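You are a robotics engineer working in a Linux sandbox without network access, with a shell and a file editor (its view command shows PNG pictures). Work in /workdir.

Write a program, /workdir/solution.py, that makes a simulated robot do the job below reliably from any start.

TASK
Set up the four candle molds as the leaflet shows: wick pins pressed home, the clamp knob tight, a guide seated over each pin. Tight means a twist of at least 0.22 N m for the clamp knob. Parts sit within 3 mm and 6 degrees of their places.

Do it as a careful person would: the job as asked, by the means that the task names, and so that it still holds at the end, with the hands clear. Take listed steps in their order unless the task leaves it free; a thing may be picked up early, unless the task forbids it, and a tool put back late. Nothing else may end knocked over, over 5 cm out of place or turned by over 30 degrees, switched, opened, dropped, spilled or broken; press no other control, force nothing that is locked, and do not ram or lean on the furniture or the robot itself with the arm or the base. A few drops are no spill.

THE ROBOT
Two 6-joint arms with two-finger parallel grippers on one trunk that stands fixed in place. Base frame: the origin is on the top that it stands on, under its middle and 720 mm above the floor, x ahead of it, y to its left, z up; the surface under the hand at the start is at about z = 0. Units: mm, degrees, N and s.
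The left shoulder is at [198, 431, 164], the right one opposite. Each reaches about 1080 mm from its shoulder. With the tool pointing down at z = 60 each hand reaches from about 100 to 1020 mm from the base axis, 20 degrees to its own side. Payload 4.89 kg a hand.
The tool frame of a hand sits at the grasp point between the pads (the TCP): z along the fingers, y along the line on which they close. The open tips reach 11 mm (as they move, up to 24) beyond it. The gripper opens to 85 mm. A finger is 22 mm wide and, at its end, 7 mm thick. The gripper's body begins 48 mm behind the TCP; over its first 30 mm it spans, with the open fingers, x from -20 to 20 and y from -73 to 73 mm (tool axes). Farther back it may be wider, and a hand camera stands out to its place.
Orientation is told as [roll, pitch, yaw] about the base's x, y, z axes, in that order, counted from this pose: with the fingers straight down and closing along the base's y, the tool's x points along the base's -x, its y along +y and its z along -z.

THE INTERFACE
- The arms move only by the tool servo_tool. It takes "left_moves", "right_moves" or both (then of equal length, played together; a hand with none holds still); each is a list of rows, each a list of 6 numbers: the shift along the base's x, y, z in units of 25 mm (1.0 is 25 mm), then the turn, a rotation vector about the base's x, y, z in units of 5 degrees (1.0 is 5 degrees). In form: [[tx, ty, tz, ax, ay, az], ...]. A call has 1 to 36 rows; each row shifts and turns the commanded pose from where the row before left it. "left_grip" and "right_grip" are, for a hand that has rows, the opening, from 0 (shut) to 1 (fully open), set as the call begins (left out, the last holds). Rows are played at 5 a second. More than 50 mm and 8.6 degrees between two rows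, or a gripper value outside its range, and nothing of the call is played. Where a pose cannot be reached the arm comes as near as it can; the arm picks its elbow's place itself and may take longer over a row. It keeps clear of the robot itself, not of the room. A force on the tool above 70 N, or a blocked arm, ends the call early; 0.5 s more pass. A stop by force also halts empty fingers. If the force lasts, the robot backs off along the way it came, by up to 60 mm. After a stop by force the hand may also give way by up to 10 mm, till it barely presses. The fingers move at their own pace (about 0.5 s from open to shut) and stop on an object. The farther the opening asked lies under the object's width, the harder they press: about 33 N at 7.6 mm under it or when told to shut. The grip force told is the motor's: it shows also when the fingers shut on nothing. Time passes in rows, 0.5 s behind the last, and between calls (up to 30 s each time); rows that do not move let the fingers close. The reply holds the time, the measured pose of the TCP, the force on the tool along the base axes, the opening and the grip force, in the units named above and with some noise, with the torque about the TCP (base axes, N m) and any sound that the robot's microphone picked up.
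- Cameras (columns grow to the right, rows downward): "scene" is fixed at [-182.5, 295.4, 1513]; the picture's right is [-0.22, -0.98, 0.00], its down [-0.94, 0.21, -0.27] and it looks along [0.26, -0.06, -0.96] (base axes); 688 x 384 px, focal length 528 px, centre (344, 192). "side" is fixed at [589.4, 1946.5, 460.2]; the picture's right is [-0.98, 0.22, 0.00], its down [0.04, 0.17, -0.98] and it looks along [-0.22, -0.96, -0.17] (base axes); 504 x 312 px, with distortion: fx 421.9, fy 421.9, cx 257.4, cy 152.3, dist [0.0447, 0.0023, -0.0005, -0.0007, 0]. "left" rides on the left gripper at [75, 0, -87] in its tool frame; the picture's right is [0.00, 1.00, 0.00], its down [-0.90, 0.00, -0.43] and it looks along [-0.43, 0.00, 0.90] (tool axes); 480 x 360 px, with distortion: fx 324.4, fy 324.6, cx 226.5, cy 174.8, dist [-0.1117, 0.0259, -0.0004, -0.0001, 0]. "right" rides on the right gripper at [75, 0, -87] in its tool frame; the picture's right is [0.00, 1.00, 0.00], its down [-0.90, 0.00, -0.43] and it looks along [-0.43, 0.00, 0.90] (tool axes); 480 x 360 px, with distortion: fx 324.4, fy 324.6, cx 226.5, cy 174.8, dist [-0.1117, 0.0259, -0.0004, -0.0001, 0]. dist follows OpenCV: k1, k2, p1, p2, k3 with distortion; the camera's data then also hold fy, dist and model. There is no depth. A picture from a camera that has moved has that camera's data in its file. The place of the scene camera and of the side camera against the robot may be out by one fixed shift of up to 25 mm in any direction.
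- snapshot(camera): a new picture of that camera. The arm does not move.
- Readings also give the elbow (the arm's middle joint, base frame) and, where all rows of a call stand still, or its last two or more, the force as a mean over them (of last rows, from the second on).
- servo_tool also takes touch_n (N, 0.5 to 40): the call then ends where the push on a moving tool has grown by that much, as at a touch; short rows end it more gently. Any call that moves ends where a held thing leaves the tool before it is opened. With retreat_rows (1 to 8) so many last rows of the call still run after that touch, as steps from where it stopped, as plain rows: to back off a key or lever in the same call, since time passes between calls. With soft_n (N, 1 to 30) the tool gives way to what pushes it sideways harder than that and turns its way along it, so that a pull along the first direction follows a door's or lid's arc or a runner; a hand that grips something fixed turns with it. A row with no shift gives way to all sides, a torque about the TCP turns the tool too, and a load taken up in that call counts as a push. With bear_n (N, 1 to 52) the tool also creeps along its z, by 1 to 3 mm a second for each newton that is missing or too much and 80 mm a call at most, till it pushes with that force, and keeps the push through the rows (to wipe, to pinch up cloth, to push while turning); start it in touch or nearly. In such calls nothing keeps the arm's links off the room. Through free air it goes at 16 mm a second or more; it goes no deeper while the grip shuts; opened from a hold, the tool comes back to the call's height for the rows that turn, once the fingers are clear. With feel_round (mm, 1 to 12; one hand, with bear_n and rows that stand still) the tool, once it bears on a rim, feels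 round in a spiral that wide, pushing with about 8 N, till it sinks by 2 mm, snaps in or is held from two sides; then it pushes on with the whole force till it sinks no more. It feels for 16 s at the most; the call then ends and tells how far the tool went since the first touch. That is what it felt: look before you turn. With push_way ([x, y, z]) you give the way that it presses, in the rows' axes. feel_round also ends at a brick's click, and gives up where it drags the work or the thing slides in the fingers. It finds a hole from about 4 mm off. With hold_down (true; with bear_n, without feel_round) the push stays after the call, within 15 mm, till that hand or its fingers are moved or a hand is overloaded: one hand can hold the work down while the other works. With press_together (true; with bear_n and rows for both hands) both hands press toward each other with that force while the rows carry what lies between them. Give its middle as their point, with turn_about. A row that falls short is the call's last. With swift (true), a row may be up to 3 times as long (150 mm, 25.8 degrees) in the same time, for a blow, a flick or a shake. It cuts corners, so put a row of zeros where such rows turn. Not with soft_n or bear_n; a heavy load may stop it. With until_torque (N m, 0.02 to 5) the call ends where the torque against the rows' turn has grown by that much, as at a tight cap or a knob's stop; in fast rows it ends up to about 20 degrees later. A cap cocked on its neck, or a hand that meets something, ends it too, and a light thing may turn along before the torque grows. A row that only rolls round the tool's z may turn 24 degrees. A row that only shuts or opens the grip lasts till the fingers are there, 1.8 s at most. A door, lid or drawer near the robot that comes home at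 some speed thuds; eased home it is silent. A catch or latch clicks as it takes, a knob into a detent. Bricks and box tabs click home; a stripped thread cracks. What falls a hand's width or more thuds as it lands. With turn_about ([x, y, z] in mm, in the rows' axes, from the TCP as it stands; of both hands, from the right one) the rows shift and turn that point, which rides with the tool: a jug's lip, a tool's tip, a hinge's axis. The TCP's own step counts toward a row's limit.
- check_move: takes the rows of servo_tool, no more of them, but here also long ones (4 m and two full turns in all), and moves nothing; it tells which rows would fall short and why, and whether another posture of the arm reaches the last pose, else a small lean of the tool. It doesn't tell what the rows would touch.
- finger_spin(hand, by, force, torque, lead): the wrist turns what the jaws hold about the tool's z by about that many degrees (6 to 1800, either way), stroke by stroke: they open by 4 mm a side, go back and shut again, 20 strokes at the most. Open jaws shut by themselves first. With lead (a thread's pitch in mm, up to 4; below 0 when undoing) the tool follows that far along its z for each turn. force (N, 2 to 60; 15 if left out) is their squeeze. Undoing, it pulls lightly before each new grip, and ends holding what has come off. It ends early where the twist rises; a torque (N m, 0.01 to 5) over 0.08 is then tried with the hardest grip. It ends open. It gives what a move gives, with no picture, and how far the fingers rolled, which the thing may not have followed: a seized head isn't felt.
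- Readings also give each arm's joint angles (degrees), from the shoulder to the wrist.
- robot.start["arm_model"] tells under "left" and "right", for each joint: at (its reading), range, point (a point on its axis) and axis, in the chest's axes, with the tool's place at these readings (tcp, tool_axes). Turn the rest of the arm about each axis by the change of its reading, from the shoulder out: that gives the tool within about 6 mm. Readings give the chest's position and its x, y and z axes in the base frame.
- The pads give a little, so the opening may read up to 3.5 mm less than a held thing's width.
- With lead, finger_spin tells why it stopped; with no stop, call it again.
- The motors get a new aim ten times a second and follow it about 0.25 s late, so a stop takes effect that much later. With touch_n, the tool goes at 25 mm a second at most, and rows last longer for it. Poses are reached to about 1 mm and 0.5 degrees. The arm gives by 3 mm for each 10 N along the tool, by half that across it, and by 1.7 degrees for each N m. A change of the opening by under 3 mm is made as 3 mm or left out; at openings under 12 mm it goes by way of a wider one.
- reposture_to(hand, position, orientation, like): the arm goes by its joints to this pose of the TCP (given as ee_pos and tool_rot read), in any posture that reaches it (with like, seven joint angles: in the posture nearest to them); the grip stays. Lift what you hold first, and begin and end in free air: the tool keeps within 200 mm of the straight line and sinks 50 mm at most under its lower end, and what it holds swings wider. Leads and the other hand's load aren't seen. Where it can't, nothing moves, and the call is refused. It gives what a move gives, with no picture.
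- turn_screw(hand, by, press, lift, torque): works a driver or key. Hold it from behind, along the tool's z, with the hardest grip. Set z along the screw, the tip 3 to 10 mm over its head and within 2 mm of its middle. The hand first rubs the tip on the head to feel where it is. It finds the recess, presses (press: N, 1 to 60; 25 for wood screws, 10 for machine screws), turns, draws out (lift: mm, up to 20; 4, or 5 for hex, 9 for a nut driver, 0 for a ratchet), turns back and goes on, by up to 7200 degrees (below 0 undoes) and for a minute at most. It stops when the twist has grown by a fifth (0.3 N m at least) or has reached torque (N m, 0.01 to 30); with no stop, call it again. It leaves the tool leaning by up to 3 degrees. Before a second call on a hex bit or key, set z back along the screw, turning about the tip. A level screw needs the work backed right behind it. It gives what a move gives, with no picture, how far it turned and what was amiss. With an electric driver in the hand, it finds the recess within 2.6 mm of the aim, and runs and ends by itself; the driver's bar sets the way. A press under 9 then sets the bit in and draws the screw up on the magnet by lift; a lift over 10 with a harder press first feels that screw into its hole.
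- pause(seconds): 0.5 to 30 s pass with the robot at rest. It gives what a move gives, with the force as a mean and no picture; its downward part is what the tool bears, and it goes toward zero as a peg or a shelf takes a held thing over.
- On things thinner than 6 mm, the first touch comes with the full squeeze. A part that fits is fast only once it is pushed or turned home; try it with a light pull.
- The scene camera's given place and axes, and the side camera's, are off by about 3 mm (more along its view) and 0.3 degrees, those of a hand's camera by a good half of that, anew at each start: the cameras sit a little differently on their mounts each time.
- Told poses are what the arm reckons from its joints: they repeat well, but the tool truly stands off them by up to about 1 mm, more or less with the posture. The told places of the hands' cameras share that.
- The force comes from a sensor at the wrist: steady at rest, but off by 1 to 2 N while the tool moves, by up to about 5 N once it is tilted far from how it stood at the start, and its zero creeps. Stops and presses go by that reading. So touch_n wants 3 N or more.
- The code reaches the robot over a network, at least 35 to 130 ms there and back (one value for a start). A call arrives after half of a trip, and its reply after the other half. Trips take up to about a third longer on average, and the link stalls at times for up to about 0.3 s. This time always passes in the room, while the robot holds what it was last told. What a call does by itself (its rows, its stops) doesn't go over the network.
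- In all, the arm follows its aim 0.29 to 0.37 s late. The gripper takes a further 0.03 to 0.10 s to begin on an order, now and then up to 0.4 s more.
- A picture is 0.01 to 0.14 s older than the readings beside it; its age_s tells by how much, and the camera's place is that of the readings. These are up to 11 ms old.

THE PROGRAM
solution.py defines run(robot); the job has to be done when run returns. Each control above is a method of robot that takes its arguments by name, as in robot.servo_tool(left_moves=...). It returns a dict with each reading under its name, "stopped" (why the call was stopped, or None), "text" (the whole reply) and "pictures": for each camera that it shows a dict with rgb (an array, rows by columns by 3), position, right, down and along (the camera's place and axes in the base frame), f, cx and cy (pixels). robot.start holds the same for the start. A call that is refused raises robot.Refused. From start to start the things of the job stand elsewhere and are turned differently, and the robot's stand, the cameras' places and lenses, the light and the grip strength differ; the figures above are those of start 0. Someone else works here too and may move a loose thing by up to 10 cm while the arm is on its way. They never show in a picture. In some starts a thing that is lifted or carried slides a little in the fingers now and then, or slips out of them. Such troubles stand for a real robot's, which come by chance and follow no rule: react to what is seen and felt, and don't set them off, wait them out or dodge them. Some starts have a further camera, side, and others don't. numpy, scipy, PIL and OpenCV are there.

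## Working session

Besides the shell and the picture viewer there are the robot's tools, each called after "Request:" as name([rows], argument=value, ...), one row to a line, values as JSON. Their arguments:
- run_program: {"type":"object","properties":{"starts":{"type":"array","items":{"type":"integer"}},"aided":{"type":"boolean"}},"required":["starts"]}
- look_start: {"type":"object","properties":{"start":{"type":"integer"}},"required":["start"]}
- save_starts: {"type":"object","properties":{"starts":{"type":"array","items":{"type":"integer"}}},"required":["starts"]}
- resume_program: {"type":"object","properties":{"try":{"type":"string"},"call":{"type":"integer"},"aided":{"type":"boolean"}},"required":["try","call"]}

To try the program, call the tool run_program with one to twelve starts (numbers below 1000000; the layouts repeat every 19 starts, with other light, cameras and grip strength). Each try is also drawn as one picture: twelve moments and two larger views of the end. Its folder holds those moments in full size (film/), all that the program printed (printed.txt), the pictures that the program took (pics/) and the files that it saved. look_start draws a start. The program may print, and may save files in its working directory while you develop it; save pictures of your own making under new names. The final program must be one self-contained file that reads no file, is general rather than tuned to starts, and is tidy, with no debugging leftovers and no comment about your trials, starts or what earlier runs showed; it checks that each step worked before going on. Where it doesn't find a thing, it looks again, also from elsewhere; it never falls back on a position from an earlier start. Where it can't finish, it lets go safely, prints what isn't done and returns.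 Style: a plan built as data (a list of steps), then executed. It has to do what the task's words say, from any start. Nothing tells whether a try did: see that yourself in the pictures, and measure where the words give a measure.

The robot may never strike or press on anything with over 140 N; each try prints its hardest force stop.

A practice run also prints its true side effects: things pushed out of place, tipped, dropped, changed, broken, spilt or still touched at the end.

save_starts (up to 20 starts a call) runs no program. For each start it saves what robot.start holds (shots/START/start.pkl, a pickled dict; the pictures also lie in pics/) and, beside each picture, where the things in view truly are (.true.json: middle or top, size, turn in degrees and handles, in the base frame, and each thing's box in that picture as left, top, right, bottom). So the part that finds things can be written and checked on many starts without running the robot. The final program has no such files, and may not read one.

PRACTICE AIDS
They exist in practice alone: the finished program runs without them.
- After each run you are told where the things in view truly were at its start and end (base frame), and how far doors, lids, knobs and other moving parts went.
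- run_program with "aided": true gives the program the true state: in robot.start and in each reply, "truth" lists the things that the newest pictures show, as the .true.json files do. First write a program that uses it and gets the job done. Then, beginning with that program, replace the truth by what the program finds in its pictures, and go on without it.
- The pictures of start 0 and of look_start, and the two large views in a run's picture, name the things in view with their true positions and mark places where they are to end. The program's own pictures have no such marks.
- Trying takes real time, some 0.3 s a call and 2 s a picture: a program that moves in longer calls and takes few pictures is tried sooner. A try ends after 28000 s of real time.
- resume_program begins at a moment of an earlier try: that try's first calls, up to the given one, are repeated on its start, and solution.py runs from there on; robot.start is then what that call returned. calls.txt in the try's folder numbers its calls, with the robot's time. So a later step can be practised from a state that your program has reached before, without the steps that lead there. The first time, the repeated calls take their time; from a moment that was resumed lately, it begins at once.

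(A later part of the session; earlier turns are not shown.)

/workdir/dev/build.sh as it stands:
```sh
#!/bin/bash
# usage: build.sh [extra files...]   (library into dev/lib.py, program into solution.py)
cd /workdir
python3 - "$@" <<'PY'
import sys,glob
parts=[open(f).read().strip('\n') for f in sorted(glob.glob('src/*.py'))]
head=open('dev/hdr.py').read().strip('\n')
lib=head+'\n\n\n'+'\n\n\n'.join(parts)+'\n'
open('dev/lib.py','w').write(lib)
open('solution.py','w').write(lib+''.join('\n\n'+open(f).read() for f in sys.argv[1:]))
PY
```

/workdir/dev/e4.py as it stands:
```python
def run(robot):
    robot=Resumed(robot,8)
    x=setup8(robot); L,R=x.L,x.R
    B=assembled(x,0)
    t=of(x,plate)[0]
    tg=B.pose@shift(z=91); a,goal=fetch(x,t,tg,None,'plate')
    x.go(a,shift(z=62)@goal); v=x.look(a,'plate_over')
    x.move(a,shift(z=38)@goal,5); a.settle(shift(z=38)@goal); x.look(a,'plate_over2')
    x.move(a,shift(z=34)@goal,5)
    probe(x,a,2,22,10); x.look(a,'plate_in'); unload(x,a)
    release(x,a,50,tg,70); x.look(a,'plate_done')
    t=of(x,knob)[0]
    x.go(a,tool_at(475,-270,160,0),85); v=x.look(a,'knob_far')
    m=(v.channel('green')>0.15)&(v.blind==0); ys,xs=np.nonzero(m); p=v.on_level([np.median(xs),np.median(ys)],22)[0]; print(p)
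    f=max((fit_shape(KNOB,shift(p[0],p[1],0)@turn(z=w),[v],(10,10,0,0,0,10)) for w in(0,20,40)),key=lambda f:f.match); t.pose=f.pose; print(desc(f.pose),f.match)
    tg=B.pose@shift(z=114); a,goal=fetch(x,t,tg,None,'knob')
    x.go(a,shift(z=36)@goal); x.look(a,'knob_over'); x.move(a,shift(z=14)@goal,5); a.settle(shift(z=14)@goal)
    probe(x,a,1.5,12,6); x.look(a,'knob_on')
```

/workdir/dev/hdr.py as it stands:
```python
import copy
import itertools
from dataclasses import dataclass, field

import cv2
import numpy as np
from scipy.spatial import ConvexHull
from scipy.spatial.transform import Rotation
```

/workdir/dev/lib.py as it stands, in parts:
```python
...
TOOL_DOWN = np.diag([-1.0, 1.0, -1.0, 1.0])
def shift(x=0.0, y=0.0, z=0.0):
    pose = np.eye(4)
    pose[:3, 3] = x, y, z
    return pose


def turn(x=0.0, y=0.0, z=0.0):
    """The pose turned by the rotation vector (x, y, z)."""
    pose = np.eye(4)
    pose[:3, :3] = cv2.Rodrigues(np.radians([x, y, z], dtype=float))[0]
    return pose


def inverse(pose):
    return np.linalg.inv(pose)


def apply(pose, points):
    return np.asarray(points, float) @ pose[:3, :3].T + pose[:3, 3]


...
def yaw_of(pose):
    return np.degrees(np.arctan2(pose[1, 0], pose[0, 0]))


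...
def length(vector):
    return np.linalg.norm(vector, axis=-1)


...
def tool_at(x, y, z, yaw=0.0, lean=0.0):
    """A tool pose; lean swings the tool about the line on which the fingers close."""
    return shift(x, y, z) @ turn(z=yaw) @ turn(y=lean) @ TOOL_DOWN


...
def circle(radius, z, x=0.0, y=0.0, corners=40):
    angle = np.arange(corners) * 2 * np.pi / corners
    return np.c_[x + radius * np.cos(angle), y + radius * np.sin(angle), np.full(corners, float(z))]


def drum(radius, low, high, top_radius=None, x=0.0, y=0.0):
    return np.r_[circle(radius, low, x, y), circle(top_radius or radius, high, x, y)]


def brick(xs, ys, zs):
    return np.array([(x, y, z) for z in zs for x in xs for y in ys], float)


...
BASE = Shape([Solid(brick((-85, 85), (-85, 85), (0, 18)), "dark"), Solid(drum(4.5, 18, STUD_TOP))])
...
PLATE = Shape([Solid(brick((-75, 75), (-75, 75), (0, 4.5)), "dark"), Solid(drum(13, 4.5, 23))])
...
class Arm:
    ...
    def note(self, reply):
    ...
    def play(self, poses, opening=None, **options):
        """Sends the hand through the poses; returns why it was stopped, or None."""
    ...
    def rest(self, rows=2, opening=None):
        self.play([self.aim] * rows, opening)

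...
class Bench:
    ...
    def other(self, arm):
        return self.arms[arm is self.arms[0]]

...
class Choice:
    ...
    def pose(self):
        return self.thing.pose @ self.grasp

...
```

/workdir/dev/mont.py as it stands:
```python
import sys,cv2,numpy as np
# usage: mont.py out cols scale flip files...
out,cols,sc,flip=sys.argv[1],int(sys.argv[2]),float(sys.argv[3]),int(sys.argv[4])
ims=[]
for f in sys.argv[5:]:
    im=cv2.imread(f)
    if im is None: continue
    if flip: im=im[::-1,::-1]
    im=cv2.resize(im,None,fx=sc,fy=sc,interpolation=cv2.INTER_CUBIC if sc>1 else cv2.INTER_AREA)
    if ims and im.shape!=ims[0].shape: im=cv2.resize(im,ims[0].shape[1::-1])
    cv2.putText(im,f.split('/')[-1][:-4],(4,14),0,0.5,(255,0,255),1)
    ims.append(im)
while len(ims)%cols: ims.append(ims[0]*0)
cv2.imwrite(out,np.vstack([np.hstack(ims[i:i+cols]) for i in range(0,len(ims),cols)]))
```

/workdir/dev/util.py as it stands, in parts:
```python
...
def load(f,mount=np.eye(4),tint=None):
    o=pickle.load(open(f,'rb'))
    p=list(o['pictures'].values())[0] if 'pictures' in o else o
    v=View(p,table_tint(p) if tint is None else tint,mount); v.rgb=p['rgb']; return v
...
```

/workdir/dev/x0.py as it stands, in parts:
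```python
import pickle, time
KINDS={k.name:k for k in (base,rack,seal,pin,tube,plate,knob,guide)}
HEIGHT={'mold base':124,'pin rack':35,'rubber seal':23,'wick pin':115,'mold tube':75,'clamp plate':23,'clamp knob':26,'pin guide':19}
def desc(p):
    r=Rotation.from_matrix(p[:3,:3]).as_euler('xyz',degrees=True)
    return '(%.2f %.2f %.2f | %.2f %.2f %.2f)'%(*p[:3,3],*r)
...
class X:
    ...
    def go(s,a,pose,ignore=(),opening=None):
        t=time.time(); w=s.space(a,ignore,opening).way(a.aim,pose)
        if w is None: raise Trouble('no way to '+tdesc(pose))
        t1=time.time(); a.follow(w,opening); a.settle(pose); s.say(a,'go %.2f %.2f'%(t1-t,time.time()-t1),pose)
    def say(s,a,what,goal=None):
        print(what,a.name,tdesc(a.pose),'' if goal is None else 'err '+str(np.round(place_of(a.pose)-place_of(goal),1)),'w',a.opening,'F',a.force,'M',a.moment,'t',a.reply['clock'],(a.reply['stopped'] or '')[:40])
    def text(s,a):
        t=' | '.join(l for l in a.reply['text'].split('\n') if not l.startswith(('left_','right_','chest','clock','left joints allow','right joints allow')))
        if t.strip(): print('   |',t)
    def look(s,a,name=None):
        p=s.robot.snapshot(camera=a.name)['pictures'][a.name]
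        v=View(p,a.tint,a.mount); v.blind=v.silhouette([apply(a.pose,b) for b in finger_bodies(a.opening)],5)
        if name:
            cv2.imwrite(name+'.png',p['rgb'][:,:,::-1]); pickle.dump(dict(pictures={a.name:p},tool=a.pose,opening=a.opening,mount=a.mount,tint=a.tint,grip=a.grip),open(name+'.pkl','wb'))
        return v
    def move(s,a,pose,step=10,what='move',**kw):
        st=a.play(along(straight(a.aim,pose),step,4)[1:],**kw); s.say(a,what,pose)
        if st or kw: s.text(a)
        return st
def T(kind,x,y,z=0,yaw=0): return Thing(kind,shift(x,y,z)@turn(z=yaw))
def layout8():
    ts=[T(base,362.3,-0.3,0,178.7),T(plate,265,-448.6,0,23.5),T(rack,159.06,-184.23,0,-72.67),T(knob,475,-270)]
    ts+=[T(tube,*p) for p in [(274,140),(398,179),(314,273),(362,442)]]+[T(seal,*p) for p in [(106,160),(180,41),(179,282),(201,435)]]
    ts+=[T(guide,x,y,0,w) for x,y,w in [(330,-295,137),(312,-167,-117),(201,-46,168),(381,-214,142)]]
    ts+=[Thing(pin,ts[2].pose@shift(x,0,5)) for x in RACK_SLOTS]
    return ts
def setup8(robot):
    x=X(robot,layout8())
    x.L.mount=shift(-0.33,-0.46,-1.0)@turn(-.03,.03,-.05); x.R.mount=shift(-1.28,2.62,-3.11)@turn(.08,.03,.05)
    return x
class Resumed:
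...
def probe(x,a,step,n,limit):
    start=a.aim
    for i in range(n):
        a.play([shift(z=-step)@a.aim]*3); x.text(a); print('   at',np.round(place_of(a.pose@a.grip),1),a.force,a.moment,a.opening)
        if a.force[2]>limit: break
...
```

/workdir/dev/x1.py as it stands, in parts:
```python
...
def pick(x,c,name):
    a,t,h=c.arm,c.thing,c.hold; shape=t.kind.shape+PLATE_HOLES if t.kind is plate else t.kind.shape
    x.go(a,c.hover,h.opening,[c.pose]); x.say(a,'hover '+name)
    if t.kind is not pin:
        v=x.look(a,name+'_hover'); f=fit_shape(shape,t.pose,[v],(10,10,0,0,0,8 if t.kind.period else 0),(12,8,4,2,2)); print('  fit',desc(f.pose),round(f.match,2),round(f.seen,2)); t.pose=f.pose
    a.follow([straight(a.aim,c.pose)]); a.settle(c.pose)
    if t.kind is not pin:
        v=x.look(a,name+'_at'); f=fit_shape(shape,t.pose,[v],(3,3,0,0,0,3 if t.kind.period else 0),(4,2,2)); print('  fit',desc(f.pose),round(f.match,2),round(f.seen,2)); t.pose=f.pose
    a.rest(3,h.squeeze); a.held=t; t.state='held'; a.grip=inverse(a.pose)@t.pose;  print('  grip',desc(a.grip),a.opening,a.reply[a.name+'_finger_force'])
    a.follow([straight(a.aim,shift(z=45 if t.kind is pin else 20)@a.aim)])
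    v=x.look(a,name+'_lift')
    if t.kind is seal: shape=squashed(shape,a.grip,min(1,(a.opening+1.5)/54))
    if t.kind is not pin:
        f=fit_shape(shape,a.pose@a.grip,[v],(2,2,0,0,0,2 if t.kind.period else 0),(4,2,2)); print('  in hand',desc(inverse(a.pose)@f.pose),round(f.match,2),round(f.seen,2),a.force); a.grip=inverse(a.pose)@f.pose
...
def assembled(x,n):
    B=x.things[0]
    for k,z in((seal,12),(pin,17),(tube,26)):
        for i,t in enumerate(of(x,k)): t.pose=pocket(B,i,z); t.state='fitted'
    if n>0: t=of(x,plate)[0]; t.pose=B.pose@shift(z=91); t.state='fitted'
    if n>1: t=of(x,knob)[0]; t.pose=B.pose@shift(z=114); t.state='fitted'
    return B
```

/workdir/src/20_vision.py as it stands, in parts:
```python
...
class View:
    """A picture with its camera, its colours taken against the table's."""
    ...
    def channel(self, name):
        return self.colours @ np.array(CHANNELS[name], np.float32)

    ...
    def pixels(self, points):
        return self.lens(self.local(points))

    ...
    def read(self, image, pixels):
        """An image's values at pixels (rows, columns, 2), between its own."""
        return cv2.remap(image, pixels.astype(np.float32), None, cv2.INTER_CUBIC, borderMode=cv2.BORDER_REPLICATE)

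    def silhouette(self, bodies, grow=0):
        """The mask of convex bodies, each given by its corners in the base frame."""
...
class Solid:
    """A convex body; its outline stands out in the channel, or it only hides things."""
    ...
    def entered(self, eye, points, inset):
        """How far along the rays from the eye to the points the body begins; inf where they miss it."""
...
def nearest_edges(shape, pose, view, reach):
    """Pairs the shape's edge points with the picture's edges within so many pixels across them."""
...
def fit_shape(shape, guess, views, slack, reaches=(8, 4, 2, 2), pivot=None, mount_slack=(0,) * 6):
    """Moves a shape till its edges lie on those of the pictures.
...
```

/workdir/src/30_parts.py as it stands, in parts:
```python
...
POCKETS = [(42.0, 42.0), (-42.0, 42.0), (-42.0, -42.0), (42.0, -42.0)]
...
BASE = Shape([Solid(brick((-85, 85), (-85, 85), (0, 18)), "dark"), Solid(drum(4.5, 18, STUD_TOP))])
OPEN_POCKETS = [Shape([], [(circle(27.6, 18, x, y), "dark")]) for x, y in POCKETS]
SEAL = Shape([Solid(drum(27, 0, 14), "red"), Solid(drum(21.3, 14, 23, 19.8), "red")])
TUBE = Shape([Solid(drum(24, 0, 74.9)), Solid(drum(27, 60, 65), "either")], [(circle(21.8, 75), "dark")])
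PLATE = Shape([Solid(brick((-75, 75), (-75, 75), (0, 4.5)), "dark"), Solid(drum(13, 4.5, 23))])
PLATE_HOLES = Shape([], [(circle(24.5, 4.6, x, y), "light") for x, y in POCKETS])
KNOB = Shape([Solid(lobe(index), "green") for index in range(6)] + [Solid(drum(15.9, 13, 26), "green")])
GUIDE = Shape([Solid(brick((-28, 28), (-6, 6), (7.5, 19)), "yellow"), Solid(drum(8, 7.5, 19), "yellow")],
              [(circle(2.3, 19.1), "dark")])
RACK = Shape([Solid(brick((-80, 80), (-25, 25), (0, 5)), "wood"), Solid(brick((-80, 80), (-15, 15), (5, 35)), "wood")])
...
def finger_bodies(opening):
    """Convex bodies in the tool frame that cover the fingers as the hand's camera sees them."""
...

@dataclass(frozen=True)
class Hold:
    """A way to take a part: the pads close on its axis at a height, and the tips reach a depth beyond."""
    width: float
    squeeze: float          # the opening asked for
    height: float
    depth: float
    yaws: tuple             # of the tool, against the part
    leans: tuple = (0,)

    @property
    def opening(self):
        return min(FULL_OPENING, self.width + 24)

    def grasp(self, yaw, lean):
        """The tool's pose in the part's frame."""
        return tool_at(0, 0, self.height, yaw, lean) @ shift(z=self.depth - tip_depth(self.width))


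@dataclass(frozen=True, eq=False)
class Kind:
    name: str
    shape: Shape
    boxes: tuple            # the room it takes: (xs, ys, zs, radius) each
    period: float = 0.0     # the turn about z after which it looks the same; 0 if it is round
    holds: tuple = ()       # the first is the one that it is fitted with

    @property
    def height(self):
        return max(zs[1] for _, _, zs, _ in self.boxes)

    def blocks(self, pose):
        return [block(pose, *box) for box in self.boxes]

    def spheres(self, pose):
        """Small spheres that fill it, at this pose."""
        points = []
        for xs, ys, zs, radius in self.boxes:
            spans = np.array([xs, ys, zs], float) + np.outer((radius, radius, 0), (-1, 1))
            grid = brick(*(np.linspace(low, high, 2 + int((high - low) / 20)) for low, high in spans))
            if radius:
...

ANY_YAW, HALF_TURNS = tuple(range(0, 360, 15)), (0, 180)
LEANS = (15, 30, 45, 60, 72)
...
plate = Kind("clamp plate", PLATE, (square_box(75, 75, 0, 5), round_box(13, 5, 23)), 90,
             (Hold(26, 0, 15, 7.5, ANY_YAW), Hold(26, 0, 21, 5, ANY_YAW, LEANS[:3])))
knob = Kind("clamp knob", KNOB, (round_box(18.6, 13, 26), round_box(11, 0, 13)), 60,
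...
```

Request:
resume_program(try="014_start8", call=272)

```text
start 8: the program ran to its end; ended at 712 s after 69 calls; force stops 0; side effects: wax knob is still touched; picture: runs/015_start8/film.png
truly, at the start (base frame, mm): mold base middle [362.0, 0.0, 62.0], turned 179.0 degrees; rubber seal middle [106.0, 160.0, 12.0], turned 137.0 degrees; mold tube middle [274.0, 140.0, 38.0], turned -97.0 degrees; pin guide middle [330.0, -295.0, 10.0], turned 137.0 degrees; rubber seal middle [180.0, 41.0, 12.0], turned 116.0 degrees; mold tube middle [398.0, 179.0, 38.0], turned -91.0 degrees; pin guide middle [312.0, -167.0, 10.0], turned -117.0 degrees; rubber seal middle [179.0, 282.0, 12.0], turned -110.0 degrees; mold tube middle [314.0, 273.0, 38.0], turned 155.0 degrees; pin guide middle [201.0, -46.0, 10.0], turned 168.0 degrees; rubber seal middle [201.0, 435.0, 12.0], turned -98.0 degrees; mold tube middle [362.0, 442.0, 38.0], turned 97.0 degrees; pin guide middle [381.0, -214.0, 10.0], turned 142.0 degrees; clamp plate middle [265.0, -448.0, 12.0], turned 23.0 degrees; wick pin middle [142.0, -126.0, 63.0], turned -73.0 degrees; wick pin middle [154.0, -164.0, 63.0], turned -73.0 degrees
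truly, at the end (base frame, mm): mold base middle [362.0, 0.0, 62.0], turned 179.0 degrees; rubber seal middle [319.0, -41.0, 24.0], turned -94.0 degrees; mold tube middle [319.0, -41.0, 64.0], turned -1.0 degrees; pin guide middle [330.0, -295.0, 10.0], turned 137.0 degrees; rubber seal middle [321.0, 43.0, 24.0], turned -162.0 degrees; mold tube middle [403.0, -44.0, 64.0], turned -62.0 degrees; pin guide middle [312.0, -167.0, 10.0], turned -117.0 degrees; rubber seal middle [403.0, -43.0, 24.0], turned -80.0 degrees; mold tube middle [406.0, 41.0, 64.0], turned -121.0 degrees; pin guide middle [201.0, -46.0, 10.0], turned 168.0 degrees; rubber seal middle [406.0, 41.0, 24.0], turned 122.0 degrees; mold tube middle [321.0, 43.0, 64.0], turned 119.0 degrees; pin guide middle [381.0, -214.0, 10.0], turned 142.0 degrees; clamp plate middle [362.0, 0.0, 113.0], turned 96.0 degrees; wick pin middle [321.0, 43.0, 75.0], turned 129.0 degrees; wick pin middle [319.0, -41.0, 75.0], turned -121.0 degrees
31.1
  in hand (-0.86 -0.43 31.10 | 180.00 0.00 164.87) 0.74 0.63 [ 0.61 -0.34 -1.4 ]
move right (361.70 -0.70 159.30 | -0.10 -0.30 73.60) err [ 0.1  0.3 -0.8] w 25.1 F [ 0.7 -0.2 -0.7] M [0.03 0.09 0.01] t 653.1 
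move right (361.90 -1.50 156.40 | 0.20 0.30 73.60) err [ 0.3 -0.5  0.3] w 25.1 F [ 1.  -0.5 -1. ] M [0.08 0.11 0.  ] t 655.3 
   at [362.4  -1.  124.1] [ 0.94  0.24 -0.19] [0.05 0.11 0.  ] 25.1
   at [362.2  -1.1 121.7] [ 0.61 -0.15 -0.87] [0.04 0.05 0.  ] 24.0
   at [362.2  -0.7 119.4] [ 0.84 -0.44 -0.86] [0.09 0.09 0.02] 24.0
   at [362.5  -0.9 117.7] [ 0.88 -0.53 -0.86] [0.06 0.08 0.01] 24.0
   at [362.6  -0.5 115. ] [ 0.63 -0.5  -0.82] [0.06 0.03 0.  ] 24.0
   at [362.5  -0.7 113.7] [ 0.57 -0.44 -0.77] [0.04 0.02 0.01] 24.0
   at [362.6  -0.7 111.5] [ 0.85 -0.57 -0.97] [ 0.09  0.08 -0.01] 24.0
   at [362.2  -0.8 108.9] [ 0.83 -0.26 -1.34] [0.03 0.1  0.  ] 24.0
   at [362.4  -0.6 107.7] [ 0.63 -0.27 -1.15] [ 0.09  0.09 -0.01] 24.0
   at [362.6  -0.8 105.4] [ 0.74 -0.09 -1.07] [0.08 0.11 0.  ] 24.0
   at [362.6  -0.6 103.4] [ 0.66 -0.25 -0.99] [0.08 0.09 0.02] 24.0
   at [362.5  -0.7 101.9] [0.56 0.16 1.62] [-0.13  0.06 -0.01] 24.0
   at [362.5  -0.6 101. ] [0.48 0.28 3.48] [-0.13  0.02  0.01] 24.0
   at [362.5  -0.5 101. ] [-0.6  -0.91  8.26] [-0.11  0.06 -0.01] 24.0
   at [362.5  -0.5 101. ] [ 1.32 -1.83 12.74] [-0.09  0.1   0.  ] 24.0
move right (361.50 -0.80 203.40 | 0.10 0.30 73.60) err [-0.1  0.2  1.3] w 50.5 F [ 0.7 -0.4 -0.4] M [ 0.05  0.08 -0.02] t 680.5 
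[ 449.26504227 -215.72035282   22.        ]
(449.73 -215.55 0.00 | 0.00 0.00 4.08) 0.7758620689655172
hover knob right (449.60 -215.20 77.30 | -0.10 -0.30 4.20)  w 58.3 F [ 0.98 -0.47 -0.16] M [0.08 0.11 0.  ] t 690.4 
  fit (449.88 -215.58 0.00 | 0.00 0.00 3.49) 0.81 1.0
  fit (449.95 -215.62 0.00 | 0.00 0.00 3.51) 0.83 1.0
  grip (0.25 -0.35 33.40 | -179.90 -0.30 -179.81) 34.3 30.7
  in hand (0.37 -0.26 33.40 | -179.90 -0.30 -179.95) 0.74 0.55 [ 0.51 -0.59 -0.44]
move right (361.80 0.30 160.60 | 0.10 -0.20 59.00) err [-0.3  0.3 -0.8] w 34.3 F [ 0.9 -0.3 -0.1] M [0.03 0.12 0.02] t 704.1 
   at [ 3.620e+02 -2.000e-01  1.271e+02] [ 0.62 -0.48 -0.08] [0.05 0.06 0.  ] 34.3
   at [ 3.620e+02 -2.000e-01  1.259e+02] [ 0.51 -0.28 -0.22] [ 0.05  0.03 -0.01] 34.3
   at [ 3.618e+02 -1.000e-01  1.240e+02] [ 0.87 -0.28  0.61] [0.05 0.09 0.  ] 34.3
   at [ 3.619e+02 -1.000e-01  1.240e+02] [ 0.71 -0.5   2.95] [0.02 0.13 0.  ] 34.3
   at [361.9   0.  124. ] [ 0.05 -1.27  7.66] [0.01 0.2  0.  ] 34.3
```

```bash
cd /workdir; d=runs/015_start8; head -6 $d/printed.txt | cut -c1-150; python3 dev/mont.py dev/a.png 3 1 0 $d/plate_at.png $d/plate_lift.png $d/plate_over.png $d/plate_over2.png $d/plate_in.png $d/plate_done.png; sed -n 272,292p $d/calls.txt | tr '\n' ';'
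```

```text
hover plater right (278.40 -446.50 73.00 | 0.00 15.00 8.60)  w 50.0 F [ 1.64 -0.3   0.03] M [ 0.06  0.17 -0.02] t 606.4 
  fit (265.17 -448.65 0.00 | 0.00 0.00 23.47) 0.81 0.77
  fit (265.03 -448.60 0.00 | 0.00 0.00 23.48) 0.74 0.65
  grip (-5.84 -0.42 39.53 | 176.06 14.49 164.62) 25.1 30.9
  in hand (-5.87 -0.14 39.53 | 176.01 14.47 164.41) 0.79 0.64 [ 1.48  0.01 -1.37]
  pressed to [ 3.999e+02 -4.501e+02 -3.000e-01] [1.3 0.  0.3] stopped in row 11 (right hand)
272 601.5 s servo_tool;273 606.4 s servo_tool;274 606.5 s snapshot;275 608.1 s servo_tool;276 608.2 s snapshot;277 609.8 s servo_tool;278 611.3 s servo_tool;279 611.5 s snapshot;280 617.4 s servo_tool;281 620.2 s servo_tool;282 621.8 s servo_tool;283 623.3 s servo_tool;284 625.4 s servo_tool;285 625.5 s snapshot;286 627.1 s servo_tool;287 627.2 s snapshot;288 629.0 s servo_tool;289 630.5 s servo_tool;290 630.7 s snapshot;291 639.0 s servo_tool;292 641.9 s servo_tool;
```

View /workdir/dev/a.png

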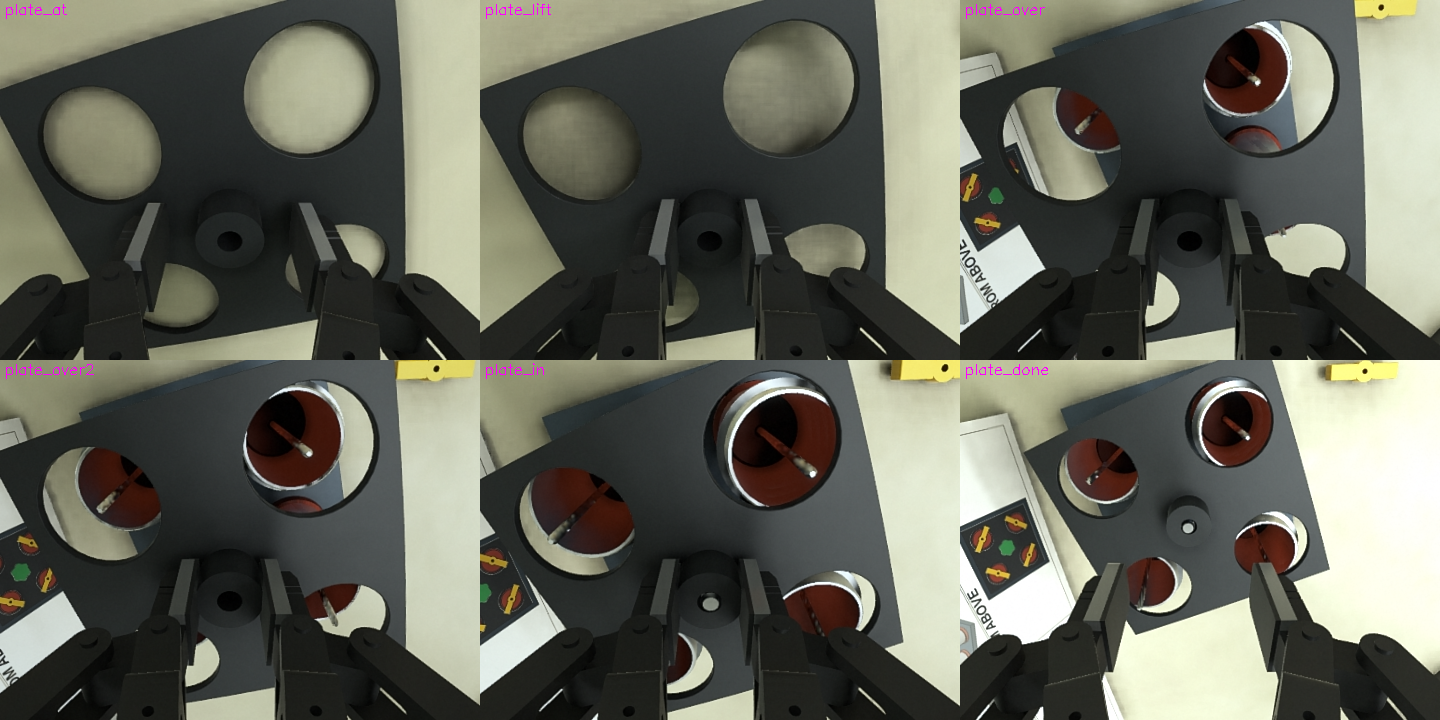

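```bash
cd /workdir; python3 - <<'EOF'
s=open('src/20_vision.py').read()
a=s.index('@dataclass\nclass Shape'); b=s.index('@dataclass\nclass Fit')
s=s[:a]+'''@dataclass
class Rim:
    """A level circle whose inside stands out in a channel, or only where it is seen through the bore's other end."""
    radius: float
    centre: tuple
    channel: str
    other_end: float = None

    @property
    def corners(self):
        return circle(self.radius, self.centre[2], *self.centre[:2])

    def in_sight(self, eye, points):
        if self.other_end is None:
            return np.ones(len(points), bool)
        crossing = eye + (points - eye) * (self.other_end - eye[2]) / (self.centre[2] - eye[2])
        return length(crossing[:, :2] - self.centre[:2]) < self.radius


def bore(radius, x, y, low, high, channel):
    return [Rim(radius, (x, y, low), channel, high), Rim(radius, (x, y, high), channel, low)]


@dataclass
class Shape:
    solids: list
    rims: list = field(default_factory=list)

    def __add__(self, other):
        return Shape(self.solids + other.solids, self.rims + other.rims)

    def moved(self, pose):
        """The shape at a pose; for its rims' sake, that has to be an upright one."""
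        rise = pose[2, 3]
        return Shape([Solid(apply(pose, solid.corners), solid.channel) for solid in self.solids],
                     [Rim(rim.radius, apply(pose, rim.centre), rim.channel, rim.other_end and rim.other_end + rise)
                      for rim in self.rims])

    def bodies(self, pose):
        return [apply(pose, solid.corners) for solid in self.solids]

    def edges(self, pose, view, spacing=3.0):
        """For each outline and rim: points on its visible stretches, their tangents (own frame), its channel."""
        eye = apply(inverse(pose), view.eye)
        for owner in [solid for solid in self.solids if solid.channel] + self.rims:
            corners, is_rim = owner.corners, isinstance(owner, Rim)
            local = view.local(apply(pose, corners))
            if local[:, 2].min() < 15:
                continue
            flat = (local[:, :2] / local[:, 2:] * view.focal).astype(np.float32)
            order = np.arange(len(flat)) if is_rim else cv2.convexHull(flat, returnPoints=False)[:, 0]
            if cv2.contourArea(flat[order], oriented=True) < 0:
                order = order[::-1]
            following = np.roll(order, -1)
            spans = length(flat[following] - flat[order]).astype(float)
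            ends = np.cumsum(spans)
            marks = np.arange(spacing / 2, ends[-1], max(spacing, ends[-1] / 400))
            side = np.searchsorted(ends, marks)
            tangents = (corners[following] - corners[order])[side]
            points = corners[following][side] - tangents * ((ends[side] - marks) / spans[side])[:, None]
            keep = owner.in_sight(eye, points) if is_rim else np.ones(len(points), bool)
            for solid in self.solids:
                if not is_rim and solid is not owner and solid.channel == owner.channel:
                    keep &= solid.entered(eye, points, -0.3) == np.inf
                elif solid is not owner and not (is_rim and owner.other_end is not None and solid.channel):
                    keep &= solid.entered(eye, points, 0.3) >= 0.999
            if keep.any():
                yield points[keep], tangents[keep], owner.channel


'''+s[b:]
open('src/20_vision.py','w').write(s)
s=open('src/30_parts.py').read()
s=s.replace('[(circle(27.6, 18, x, y), "dark")]','[Rim(27.6, (x, y, 18), "dark")]')
s=s.replace('[(circle(21.8, 75), "dark")]','[Rim(21.8, (0, 0, 75), "dark")]')
s=s.replace('''PLATE = Shape([Solid(brick((-75, 75), (-75, 75), (0, 4.5)), "dark"), Solid(drum(13, 4.5, 23))])
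PLATE_HOLES = Shape([], [(circle(24.5, 4.6, x, y), "light") for x, y in POCKETS])
''','''PLATE = Shape([Solid(brick((-75, 75), (-75, 75), (0, 5)), "dark"), Solid(drum(13, 5, 23))],
              [rim for x, y in POCKETS for rim in bore(24.8, x, y, 0.01, 5, "light")])
''')
s=s.replace('[(circle(2.3, 19.1), "dark")]','[Rim(2.3, (0, 0, 19.1), "dark")]')
s=s.replace("(Hold(26, 0, 15, 7.5, ANY_YAW), Hold(26, 0, 21, 5, ANY_YAW, LEANS[:3]))","(Hold(25, 0, 15, 7.5, BOSS_FLATS), Hold(25, 0, 21, 5, BOSS_FLATS, LEANS[:3]))")
s=s.replace("ANY_YAW, HALF_TURNS = tuple(range(0, 360, 15)), (0, 180)","ANY_YAW, BOSS_FLATS, HALF_TURNS = tuple(range(0, 360, 15)), tuple(np.arange(0, 360, 22.5)), (0, 180)")
open('src/30_parts.py','w').write(s)
s=open('dev/x1.py').read()
s=s.replace("shape=t.kind.shape+PLATE_HOLES if t.kind is plate else t.kind.shape","shape=t.kind.shape")
open('dev/x1.py','w').write(s)
s=open('dev/x0.py').read()
s=s.replace("import pickle, time","import pickle, time\nnp.set_printoptions(suppress=True,precision=2)").replace("T(knob,475,-270)","T(knob,449.9,-215.6,0,3.5)")
open('dev/x0.py','w').write(s)
s=open('dev/e4.py').read()
a=s.index("    x.go(a,tool_at(475"); b=s.index("    tg=B.pose@shift(z=114)")
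s=s[:a]+s[b:]
s=s.replace("probe(x,a,2,22,10)","probe(x,a,3,16,10)")
open('dev/e4.py','w').write(s)
EOF
dev/build.sh dev/x0.py dev/x1.py dev/e4.py
cat >> dev/util.py <<'EOF'
def loadx(f):
    o=pickle.load(open(f,'rb')); p=list(o['pictures'].values())[0]
    v=View(p,o['tint'],o['mount']); v.rgb=p['rgb']; v.tool=o['tool']; v.grip=o['grip']; v.opening=o['opening']
    v.blind=v.silhouette([apply(v.tool,b) for b in finger_bodies(o['opening'])],4); return v
EOF
cat > dev/t5.py <<'EOF'
from util import *
for t in (4,5,6):
  for r in (24.3,24.6,25,25.4):
    P=Shape([Solid(brick((-75, 75), (-75, 75), (0, t)), "dark"), Solid(drum(13, t, 23))],[rim for x, y in POCKETS for rim in bore(r, x, y, 0.01, t, "light")])
    out=[]
    for n in('plater_hover','plater_at','plate_hover','plate_at'):
        v=loadx(f'runs/015_start8/{n}.pkl'); g=shift(265,-448.6)@turn(z=23.5) if 'r_' in n else shift(400,-450)
        f=max((fit_shape(P,g@turn(z=w),[v],(5,5,0,0,0,5)) for w in(0,)),key=lambda f:f.match)
        pts,e,o,w,_=nearest_edges(P,f.pose,v,2); m=((v.pixels(apply(f.pose,pts))-e)*o).sum(1)
        out.append('%.2f/%.2f'%(f.match,np.sqrt(np.mean(np.minimum(m**2,4)))))
    print(t,r,out)
EOF
python3 dev/t5.py
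```

```text
4 24.3 ['0.98/0.86', '0.95/1.29', '0.93/0.96', '0.87/1.38']
4 24.6 ['1.00/0.55', '0.91/1.00', '0.99/0.66', '0.88/1.11']
4 25 ['0.95/0.48', '0.81/0.85', '0.94/0.52', '0.76/0.94']
4 25.4 ['0.75/0.90', '0.61/1.04', '0.68/0.92', '0.56/1.06']
5 24.3 ['0.84/0.87', '0.75/1.13', '0.74/1.01', '0.66/1.28']
5 24.6 ['1.00/0.47', '0.95/0.74', '0.99/0.58', '0.92/0.89']
5 25 ['1.00/0.28', '0.99/0.37', '1.00/0.26', '0.98/0.44']
5 25.4 ['0.98/0.70', '0.83/0.80', '0.93/0.66', '0.79/0.85']
6 24.3 ['0.57/1.22', '0.63/1.21', '0.57/1.25', '0.62/1.17']
6 24.6 ['0.74/0.86', '0.73/1.01', '0.75/0.95', '0.60/1.29']
6 25 ['0.99/0.64', '0.89/0.61', '0.87/0.63', '0.73/0.83']
6 25.4 ['1.00/0.87', '0.98/0.87', '0.97/0.83', '0.90/0.98']
```

Request:
resume_program(try="014_start8", call=272)

```text
start 8: the program ran to its end; ended at 713 s after 72 calls; force stops 0; side effects: wax knob is still touched; picture: runs/016_start8/film.png
truly, at the start (base frame, mm): mold base middle [362.0, 0.0, 62.0], turned 179.0 degrees; rubber seal middle [106.0, 160.0, 12.0], turned 137.0 degrees; mold tube middle [274.0, 140.0, 38.0], turned -97.0 degrees; pin guide middle [330.0, -295.0, 10.0], turned 137.0 degrees; rubber seal middle [180.0, 41.0, 12.0], turned 116.0 degrees; mold tube middle [398.0, 179.0, 38.0], turned -91.0 degrees; pin guide middle [312.0, -167.0, 10.0], turned -117.0 degrees; rubber seal middle [179.0, 282.0, 12.0], turned -110.0 degrees; mold tube middle [314.0, 273.0, 38.0], turned 155.0 degrees; pin guide middle [201.0, -46.0, 10.0], turned 168.0 degrees; rubber seal middle [201.0, 435.0, 12.0], turned -98.0 degrees; mold tube middle [362.0, 442.0, 38.0], turned 97.0 degrees; pin guide middle [381.0, -214.0, 10.0], turned 142.0 degrees; clamp plate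 middle [265.0, -448.0, 12.0], turned 23.0 degrees; wick pin middle [142.0, -126.0, 63.0], turned -73.0 degrees; wick pin middle [154.0, -164.0, 63.0], turned -73.0 degrees
truly, at the end (base frame, mm): mold base middle [362.0, 0.0, 62.0], turned 179.0 degrees; rubber seal middle [319.0, -41.0, 24.0], turned -94.0 degrees; mold tube middle [319.0, -41.0, 64.0], turned -1.0 degrees; pin guide middle [330.0, -295.0, 10.0], turned 137.0 degrees; rubber seal middle [321.0, 43.0, 24.0], turned -162.0 degrees; mold tube middle [403.0, -44.0, 64.0], turned -62.0 degrees; pin guide middle [312.0, -167.0, 10.0], turned -117.0 degrees; rubber seal middle [403.0, -43.0, 24.0], turned -80.0 degrees; mold tube middle [406.0, 41.0, 64.0], turned -121.0 degrees; pin guide middle [201.0, -46.0, 10.0], turned 168.0 degrees; rubber seal middle [406.0, 41.0, 24.0], turned 122.0 degrees; mold tube middle [321.0, 43.0, 64.0], turned 118.0 degrees; pin guide middle [381.0, -214.0, 10.0], turned 142.0 degrees; clamp plate middle [362.0, 0.0, 102.0], turned 89.0 degrees; wick pin middle [321.0, 43.0, 75.0], turned 129.0 degrees; wick pin middle [319.0, -41.0, 75.0], turned -121.0 degrees
 | 0.00 0.00 23.46) 1.0 0.77
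  fit (265.27 -448.62 0.00 | 0.00 0.00 23.47) 1.0 0.63
  grip (-5.04 -0.44 40.24 | 174.42 13.62 157.08) 24.0 31.3
  in hand (-5.55 -0.38 40.11 | 174.40 13.62 157.02) 0.93 0.66 [ 1.22  0.17 -1.38]
  pressed to [ 400.3 -450.3   -0.1] [ 1.  -0.2  1. ] stopped in row 11 (right hand)
hover plate right (399.60 -449.90 74.30 | -0.10 -0.20 -22.60)  w 49.7 F [0.9 0.  0.2] M [0.   0.09 0.01] t 632.9 
  fit (400.34 -450.17 0.00 | 0.00 0.00 0.19) 1.0 0.78
  fit (400.41 -450.21 0.00 | 0.00 0.00 0.21) 0.98 0.66
  grip (-0.02 -0.09 31.10 | -179.79 -0.24 157.19) 24.0 31.1
  in hand (-0.07 -0.21 31.10 | -179.79 -0.24 157.18) 0.93 0.66 [ 0.31 -0.27 -1.21]
move right (362.20 -0.50 159.60 | 0.10 -0.30 66.00) err [ 0.2 -0.1 -0.5] w 24.0 F [ 0.9 -0.5 -0.8] M [ 0.06  0.09 -0.01] t 661.9 
move right (362.30 -0.50 156.00 | 0.10 -0.30 66.00) err [ 0.3 -0.1 -0.1] w 24.0 F [ 0.8 -0.3 -1. ] M [0.03 0.09 0.01] t 663.0 
   at [362.7  -0.2 122.4] [ 0.65 -0.54 -1.01] [0.1  0.05 0.01] 24.0
   at [362.6  -0.5 118.8] [ 0.72 -0.2  -0.88] [0.01 0.06 0.01] 24.0
   at [362.5  -0.4 116.2] [ 0.72 -0.5  -0.84] [0.07 0.07 0.01] 24.0
   at [362.4  -0.2 112.8] [ 0.84 -0.54 -1.  ] [0.07 0.09 0.01] 24.0
   at [362.3  -0.2 110.1] [ 0.72 -0.21 -0.93] [0.03 0.07 0.01] 24.0
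   at [362.7  -0.3 109.4] [-0.53 -1.54  5.31] [0.07 0.08 0.01] 24.0
   at [362.7  -0.3 109.4] [-2.14 -3.23 12.48] [0.06 0.15 0.02] 24.0
move right (362.10 -0.80 210.80 | 0.10 -0.30 66.00) err [ 0.1 -0.4  0.3] w 50.5 F [ 0.5 -0.2 -0.2] M [ 0.03  0.06 -0.01] t 677.5 
hover knob right (450.30 -214.90 78.00 | 0.00 0.40 63.10)  w 58.3 F [ 0.8 -0.4 -0.4] M [0.04 0.08 0.  ] t 686.3 
  fit (450.03 -215.51 0.00 | 0.00 0.00 3.44) 0.85 1.0
  fit (450.12 -215.55 0.00 | 0.00 0.00 3.31) 0.84 1.0
  grip (0.41 0.19 33.30 | 179.76 0.21 -120.21) 34.3 31.0
  in hand (0.70 -0.34 33.30 | 179.76 0.21 -120.25) 0.77 0.56 [ 0.61 -0.66 -0.6 ]
move right (361.80 0.40 160.80 | 0.00 -0.10 118.60) err [-0.1  0.2 -0.5] w 34.3 F [ 0.8 -0.4  0.5] M [0.06 0.1  0.01] t 703.8 
   at [362.3  -0.1 126.3] [ 0.78 -0.44  0.23] [0.07 0.09 0.  ] 34.3
   at [362.3   0.  125.1] [ 0.83 -0.35 -0.03] [0.04 0.1  0.  ] 34.3
   at [362.4   0.  122.9] [ 0.73 -0.27 -0.24] [0.06 0.07 0.  ] 34.3
   at [362.3  -0.1 122. ] [ 1.07 -0.43 -0.07] [0.07 0.13 0.01] 34.3
   at [362.4   0.2 120.5] [ 1.46 -0.24  1.16] [0.03 0.13 0.  ] 34.3
   at [362.4   0.2 120.5] [ 0.58 -0.94  5.22] [0.03 0.15 0.  ] 34.3
   at [362.4   0.2 120.5] [-0.04 -1.42  7.97] [0.01 0.18 0.  ] 34.3
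```

```bash
cd /workdir; sed -i 's/bore(24.8, x, y, 0.01, 5, "light")/bore(25, x, y, 0.01, 5, "light")/; s/Hold(25, 0, 15/Hold(24, 0, 15/; s/Hold(25, 0, 21/Hold(24, 0, 21/' src/30_parts.py; cat > dev/e5.py <<'EOF'
def run(robot):
    robot=Resumed(robot,8)
    x=setup8(robot); L,R=x.L,x.R
    B=assembled(x,2); a=R
    a.aim=shift(z=-2.4)@a.pose; a.play([shift(z=2)@a.aim]*2); x.say(a,'unloaded')
    for i in range(4):
        t=time.time(); a.note(robot.finger_spin(hand='right',by=1080,force=20,torque=0.3,lead=1.25)); x.say(a,'spun %.0f'%(time.time()-t)); x.text(a); print([k for k in a.reply if not k.startswith(('left','right'))])
        v=x.look(a,f'spin{i}')
        f=max((fit_shape(KNOB,B.pose@shift(z=117)@turn(z=w),[v],(.5,.5,5,0,0,10)) for w in(0,20,40)),key=lambda f:f.match); print(desc(f.pose),f.match)
        if 'twist' in a.reply['text'] or 'torque' in a.reply['text']: break
EOF
dev/build.sh dev/x0.py dev/x1.py dev/e5.py; tail -2 runs/016_start8/calls.txt
```

```text
343 713.1 s servo_tool
344 713.2 s snapshot
```

Request:
resume_program(try="016_start8", call=343)

```text
start 8: the program ran to its end; ended at 867 s after 7 calls; force stops 0; side effects: none; picture: runs/017_start8/film.png
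truly, at the start (base frame, mm): mold base middle [362.0, 0.0, 62.0], turned 179.0 degrees; rubber seal middle [106.0, 160.0, 12.0], turned 137.0 degrees; mold tube middle [274.0, 140.0, 38.0], turned -97.0 degrees; pin guide middle [330.0, -295.0, 10.0], turned 137.0 degrees; rubber seal middle [180.0, 41.0, 12.0], turned 116.0 degrees; mold tube middle [398.0, 179.0, 38.0], turned -91.0 degrees; pin guide middle [312.0, -167.0, 10.0], turned -117.0 degrees; rubber seal middle [179.0, 282.0, 12.0], turned -110.0 degrees; mold tube middle [314.0, 273.0, 38.0], turned 155.0 degrees; pin guide middle [201.0, -46.0, 10.0], turned 168.0 degrees; rubber seal middle [201.0, 435.0, 12.0], turned -98.0 degrees; mold tube middle [362.0, 442.0, 38.0], turned 97.0 degrees; pin guide middle [381.0, -214.0, 10.0], turned 142.0 degrees; clamp plate middle [265.0, -448.0, 12.0], turned 23.0 degrees; wick pin middle [142.0, -126.0, 63.0], turned -73.0 degrees; wick pin middle [154.0, -164.0, 63.0], turned -73.0 degrees
truly, at the end (base frame, mm): mold base middle [362.0, 0.0, 62.0], turned 179.0 degrees; rubber seal middle [319.0, -41.0, 23.0], turned -94.0 degrees; mold tube middle [319.0, -41.0, 63.0], turned -1.0 degrees; pin guide middle [330.0, -295.0, 10.0], turned 137.0 degrees; rubber seal middle [321.0, 43.0, 23.0], turned -162.0 degrees; mold tube middle [403.0, -44.0, 63.0], turned -62.0 degrees; pin guide middle [312.0, -167.0, 10.0], turned -117.0 degrees; rubber seal middle [403.0, -43.0, 23.0], turned -80.0 degrees; mold tube middle [406.0, 41.0, 63.0], turned -120.0 degrees; pin guide middle [201.0, -46.0, 10.0], turned 168.0 degrees; rubber seal middle [406.0, 41.0, 23.0], turned 122.0 degrees; mold tube middle [321.0, 43.0, 63.0], turned 118.0 degrees; pin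 guide middle [381.0, -214.0, 10.0], turned 142.0 degrees; clamp plate middle [362.0, 0.0, 101.0], turned 89.0 degrees; wick pin middle [321.0, 43.0, 74.0], turned 129.0 degrees; wick pin middle [319.0, -41.0, 75.0], turned -121.0 degrees
unloaded right (361.80 0.20 153.80 | 0.10 -0.10 118.60)  w 34.3 F [ 1.1 -0.4  3.3] M [0.   0.16 0.  ] t 714.3 
spun 110 right (361.80 0.00 149.80 | 0.00 0.10 -61.70)  w 51.3 F [ 1.08 -0.4   0.03] M [ 0.06  0.12 -0.01] t 778.9 
   | fingers rolled: 1080.0 | strokes: 7
['stopped', 'text', 'clock', 'chest position', 'chest axes', 'fingers rolled', 'strokes', 'pictures']
(361.75 -0.12 116.78 | 0.00 0.00 178.74) 0.8282828282828283
spun 113 right (361.80 -0.30 146.30 | 0.00 0.10 -111.60)  w 51.3 F [ 0.74 -0.68  0.07] M [ 0.12  0.12 -0.02] t 841.5 
   | fingers rolled: 950.0 | strokes: 6
['stopped', 'text', 'clock', 'chest position', 'chest axes', 'fingers rolled', 'strokes', 'pictures']
(362.00 0.15 113.81 | 0.00 0.00 -170.93) 0.8181818181818182
spun 49 right (361.90 0.10 146.00 | -0.20 0.00 -32.00)  w 51.3 F [ 0.98 -0.84 -0.33] M [ 0.14  0.14 -0.01] t 866.7 the twist at the wrist rose to the torqu
   | fingers rolled: 129.0 | strokes: 3 | stopped: the twist at the wrist rose to the torque asked for
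['stopped', 'text', 'clock', 'chest position', 'chest axes', 'fingers rolled', 'strokes', 'pictures']
(361.68 -0.37 112.90 | 0.00 0.00 -151.55) 0.8350515463917526
```

```bash
cd /workdir; cat > dev/e6.py <<'EOF'
def run(robot):
    robot=Resumed(robot,8)
    x=setup8(robot); L,R=x.L,x.R
    B=assembled(x,2); a=R
    g=tool_at(361.9,-0.1,146.3,28.4); x.move(a,g); a.rest(2); x.say(a,'open'); m0=a.moment
    a.rest(3,15); x.say(a,'closed')
    for i in range(40):
        a.play([a.aim@turn(z=6)]*3); x.text(a); print(round(yaw_of(a.pose@TOOL_DOWN),1),a.moment-m0,a.force,a.opening,a.reply['stopped'] or '')
        if abs(a.moment[2])>1.3: break
    a.rest(3,55); x.move(a,shift(z=60)@a.aim); v=x.look(a,'after')
    f=fit_shape(BASE+Shape(PLATE.moved(shift(z=90)).solids),B.pose,[v],(5,5,0,0,0,10)); print(desc(f.pose),f.match)
EOF
dev/build.sh dev/x0.py dev/x1.py dev/e6.py; tail -2 runs/017_start8/calls.txt
```

```text
349 866.7 s finger_spin
350 866.8 s snapshot
```

Request:
resume_program(try="017_start8", call=349)

```text
start 8: the program ran to its end; ended at 926 s after 46 calls; force stops 0; side effects: none; picture: runs/018_start8/film.png
truly, at the start (base frame, mm): mold base middle [362.0, 0.0, 62.0], turned 179.0 degrees; rubber seal middle [106.0, 160.0, 12.0], turned 137.0 degrees; mold tube middle [274.0, 140.0, 38.0], turned -97.0 degrees; pin guide middle [330.0, -295.0, 10.0], turned 137.0 degrees; rubber seal middle [180.0, 41.0, 12.0], turned 116.0 degrees; mold tube middle [398.0, 179.0, 38.0], turned -91.0 degrees; pin guide middle [312.0, -167.0, 10.0], turned -117.0 degrees; rubber seal middle [179.0, 282.0, 12.0], turned -110.0 degrees; mold tube middle [314.0, 273.0, 38.0], turned 155.0 degrees; pin guide middle [201.0, -46.0,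 10.0], turned 168.0 degrees; rubber seal middle [201.0, 435.0, 12.0], turned -98.0 degrees; mold tube middle [362.0, 442.0, 38.0], turned 97.0 degrees; pin guide middle [381.0, -214.0, 10.0], turned 142.0 degrees; clamp plate middle [265.0, -448.0, 12.0], turned 23.0 degrees; wick pin middle [142.0, -126.0, 63.0], turned -73.0 degrees; wick pin middle [154.0, -164.0, 63.0], turned -73.0 degrees
truly, at the end (base frame, mm): mold base middle [370.0, -10.0, 62.0], turned 176.0 degrees; rubber seal middle [325.0, -49.0, 23.0], turned -96.0 degrees; mold tube middle [325.0, -49.0, 63.0], turned -4.0 degrees; pin guide middle [330.0, -295.0, 10.0], turned 137.0 degrees; rubber seal middle [331.0, 35.0, 23.0], turned -165.0 degrees; mold tube middle [409.0, -56.0, 63.0], turned -64.0 degrees; pin guide middle [312.0, -167.0, 10.0], turned -117.0 degrees; rubber seal middle [409.0, -55.0, 23.0], turned -83.0 degrees; mold tube middle [416.0, 29.0, 63.0], turned -123.0 degrees; pin guide middle [201.0, -46.0, 10.0], turned 168.0 degrees; rubber seal middle [416.0, 29.0, 23.0], turned 119.0 degrees; mold tube middle [331.0, 35.0, 63.0], turned 116.0 degrees; pin guide middle [381.0, -214.0, 10.0], turned 142.0 degrees; clamp plate middle [370.0, -10.0, 101.0], turned 86.0 degrees; wick pin middle [331.0, 35.0, 74.0], turned 126.0 degrees; wick pin middle [325.0, -49.0, 75.0], turned -124.0 degrees
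s)
-135.7 [-0.11  0.12  0.53] [-2.2  6.8  0.2] 36.5 
   | right hand out of reach, approached as far as the arm can: row 1 (row 1: joint 6 at its end (1 is at the shoulder); short by 1.0 mm and 6.0 degrees)
-136.1 [-0.03 -0.12  0.4 ] [-6.4 10.4  0.1] 36.5 
   | right hand out of reach, approached as far as the arm can: row 1 (row 1: joint 6 at its end (1 is at the shoulder); short by 1.0 mm and 6.0 degrees)
-136.4 [-0.15 -0.12  0.39] [-9.2 14.   0. ] 36.5 
   | right hand out of reach, approached as far as the arm can: row 1 (row 1: joint 6 at its end (1 is at the shoulder); short by 1.0 mm and 6.0 degrees)
-137.0 [-0.21 -0.03  0.17] [-8.6 13.8 -0.1] 36.5 
   | right hand out of reach, approached as far as the arm can: row 1 (row 1: joint 6 at its end (1 is at the shoulder); short by 1.0 mm and 6.0 degrees)
-137.0 [-0.17 -0.06  0.24] [-11.5  17.    0. ] 36.5 
   | right hand out of reach, approached as far as the arm can: row 1 (row 1: joint 6 at its end (1 is at the shoulder); short by 1.0 mm and 6.0 degrees)
-137.7 [-0.25 -0.21  0.19] [-7.1 13.5 -0.4] 36.5 
   | right hand out of reach, approached as far as the arm can: row 1 (row 1: joint 6 at its end (1 is at the shoulder); short by 1.0 mm and 6.0 degrees)
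-137.8 [-0.26 -0.12  0.2 ] [-11.1  17.1  -0.3] 36.5 
   | right hand out of reach, approached as far as the arm can: row 1 (row 1: joint 6 at its end (1 is at the shoulder); short by 1.0 mm and 6.0 degrees)
-137.8 [ 0.02 -0.12  0.19] [-10.8  18.8  -0.4] 36.5 
   | right hand out of reach, approached as far as the arm can: row 1 (row 1: joint 6 at its end (1 is at the shoulder); short by 1.0 mm and 6.0 degrees)
-138.6 [-0.11  0.11  0.09] [-5.9 13.1 -0.1] 36.7 
   | right hand out of reach, approached as far as the arm can: row 1 (row 1: joint 6 at its end (1 is at the shoulder); short by 1.0 mm and 6.0 degrees)
-138.6 [-0.27 -0.04  0.24] [-7.8 16.2 -0.1] 36.7 
   | right hand out of reach, approached as far as the arm can: row 1 (row 1: joint 6 at its end (1 is at the shoulder); short by 1.0 mm and 6.0 degrees)
-139.0 [-0.38 -0.15  0.05] [-5.5 13.2 -0.3] 36.7 
   | right hand out of reach, approached as far as the arm can: row 1 (row 1: joint 6 at its end (1 is at the shoulder); short by 1.0 mm and 6.0 degrees)
-139.1 [-0.42 -0.18  0.24] [-8.3 15.  -0.2] 36.7 
move right (373.30 -15.00 206.50 | -3.10 0.20 -139.50) err [ 11.4 -14.9   0.2] w 55.1 F [ 1.3 -0.6 -0.2] M [ 0.1   0.16 -0.01] t 926.1 
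(370.29 -2.23 0.00 | 0.00 0.00 176.04) 0.5330578512396694
```

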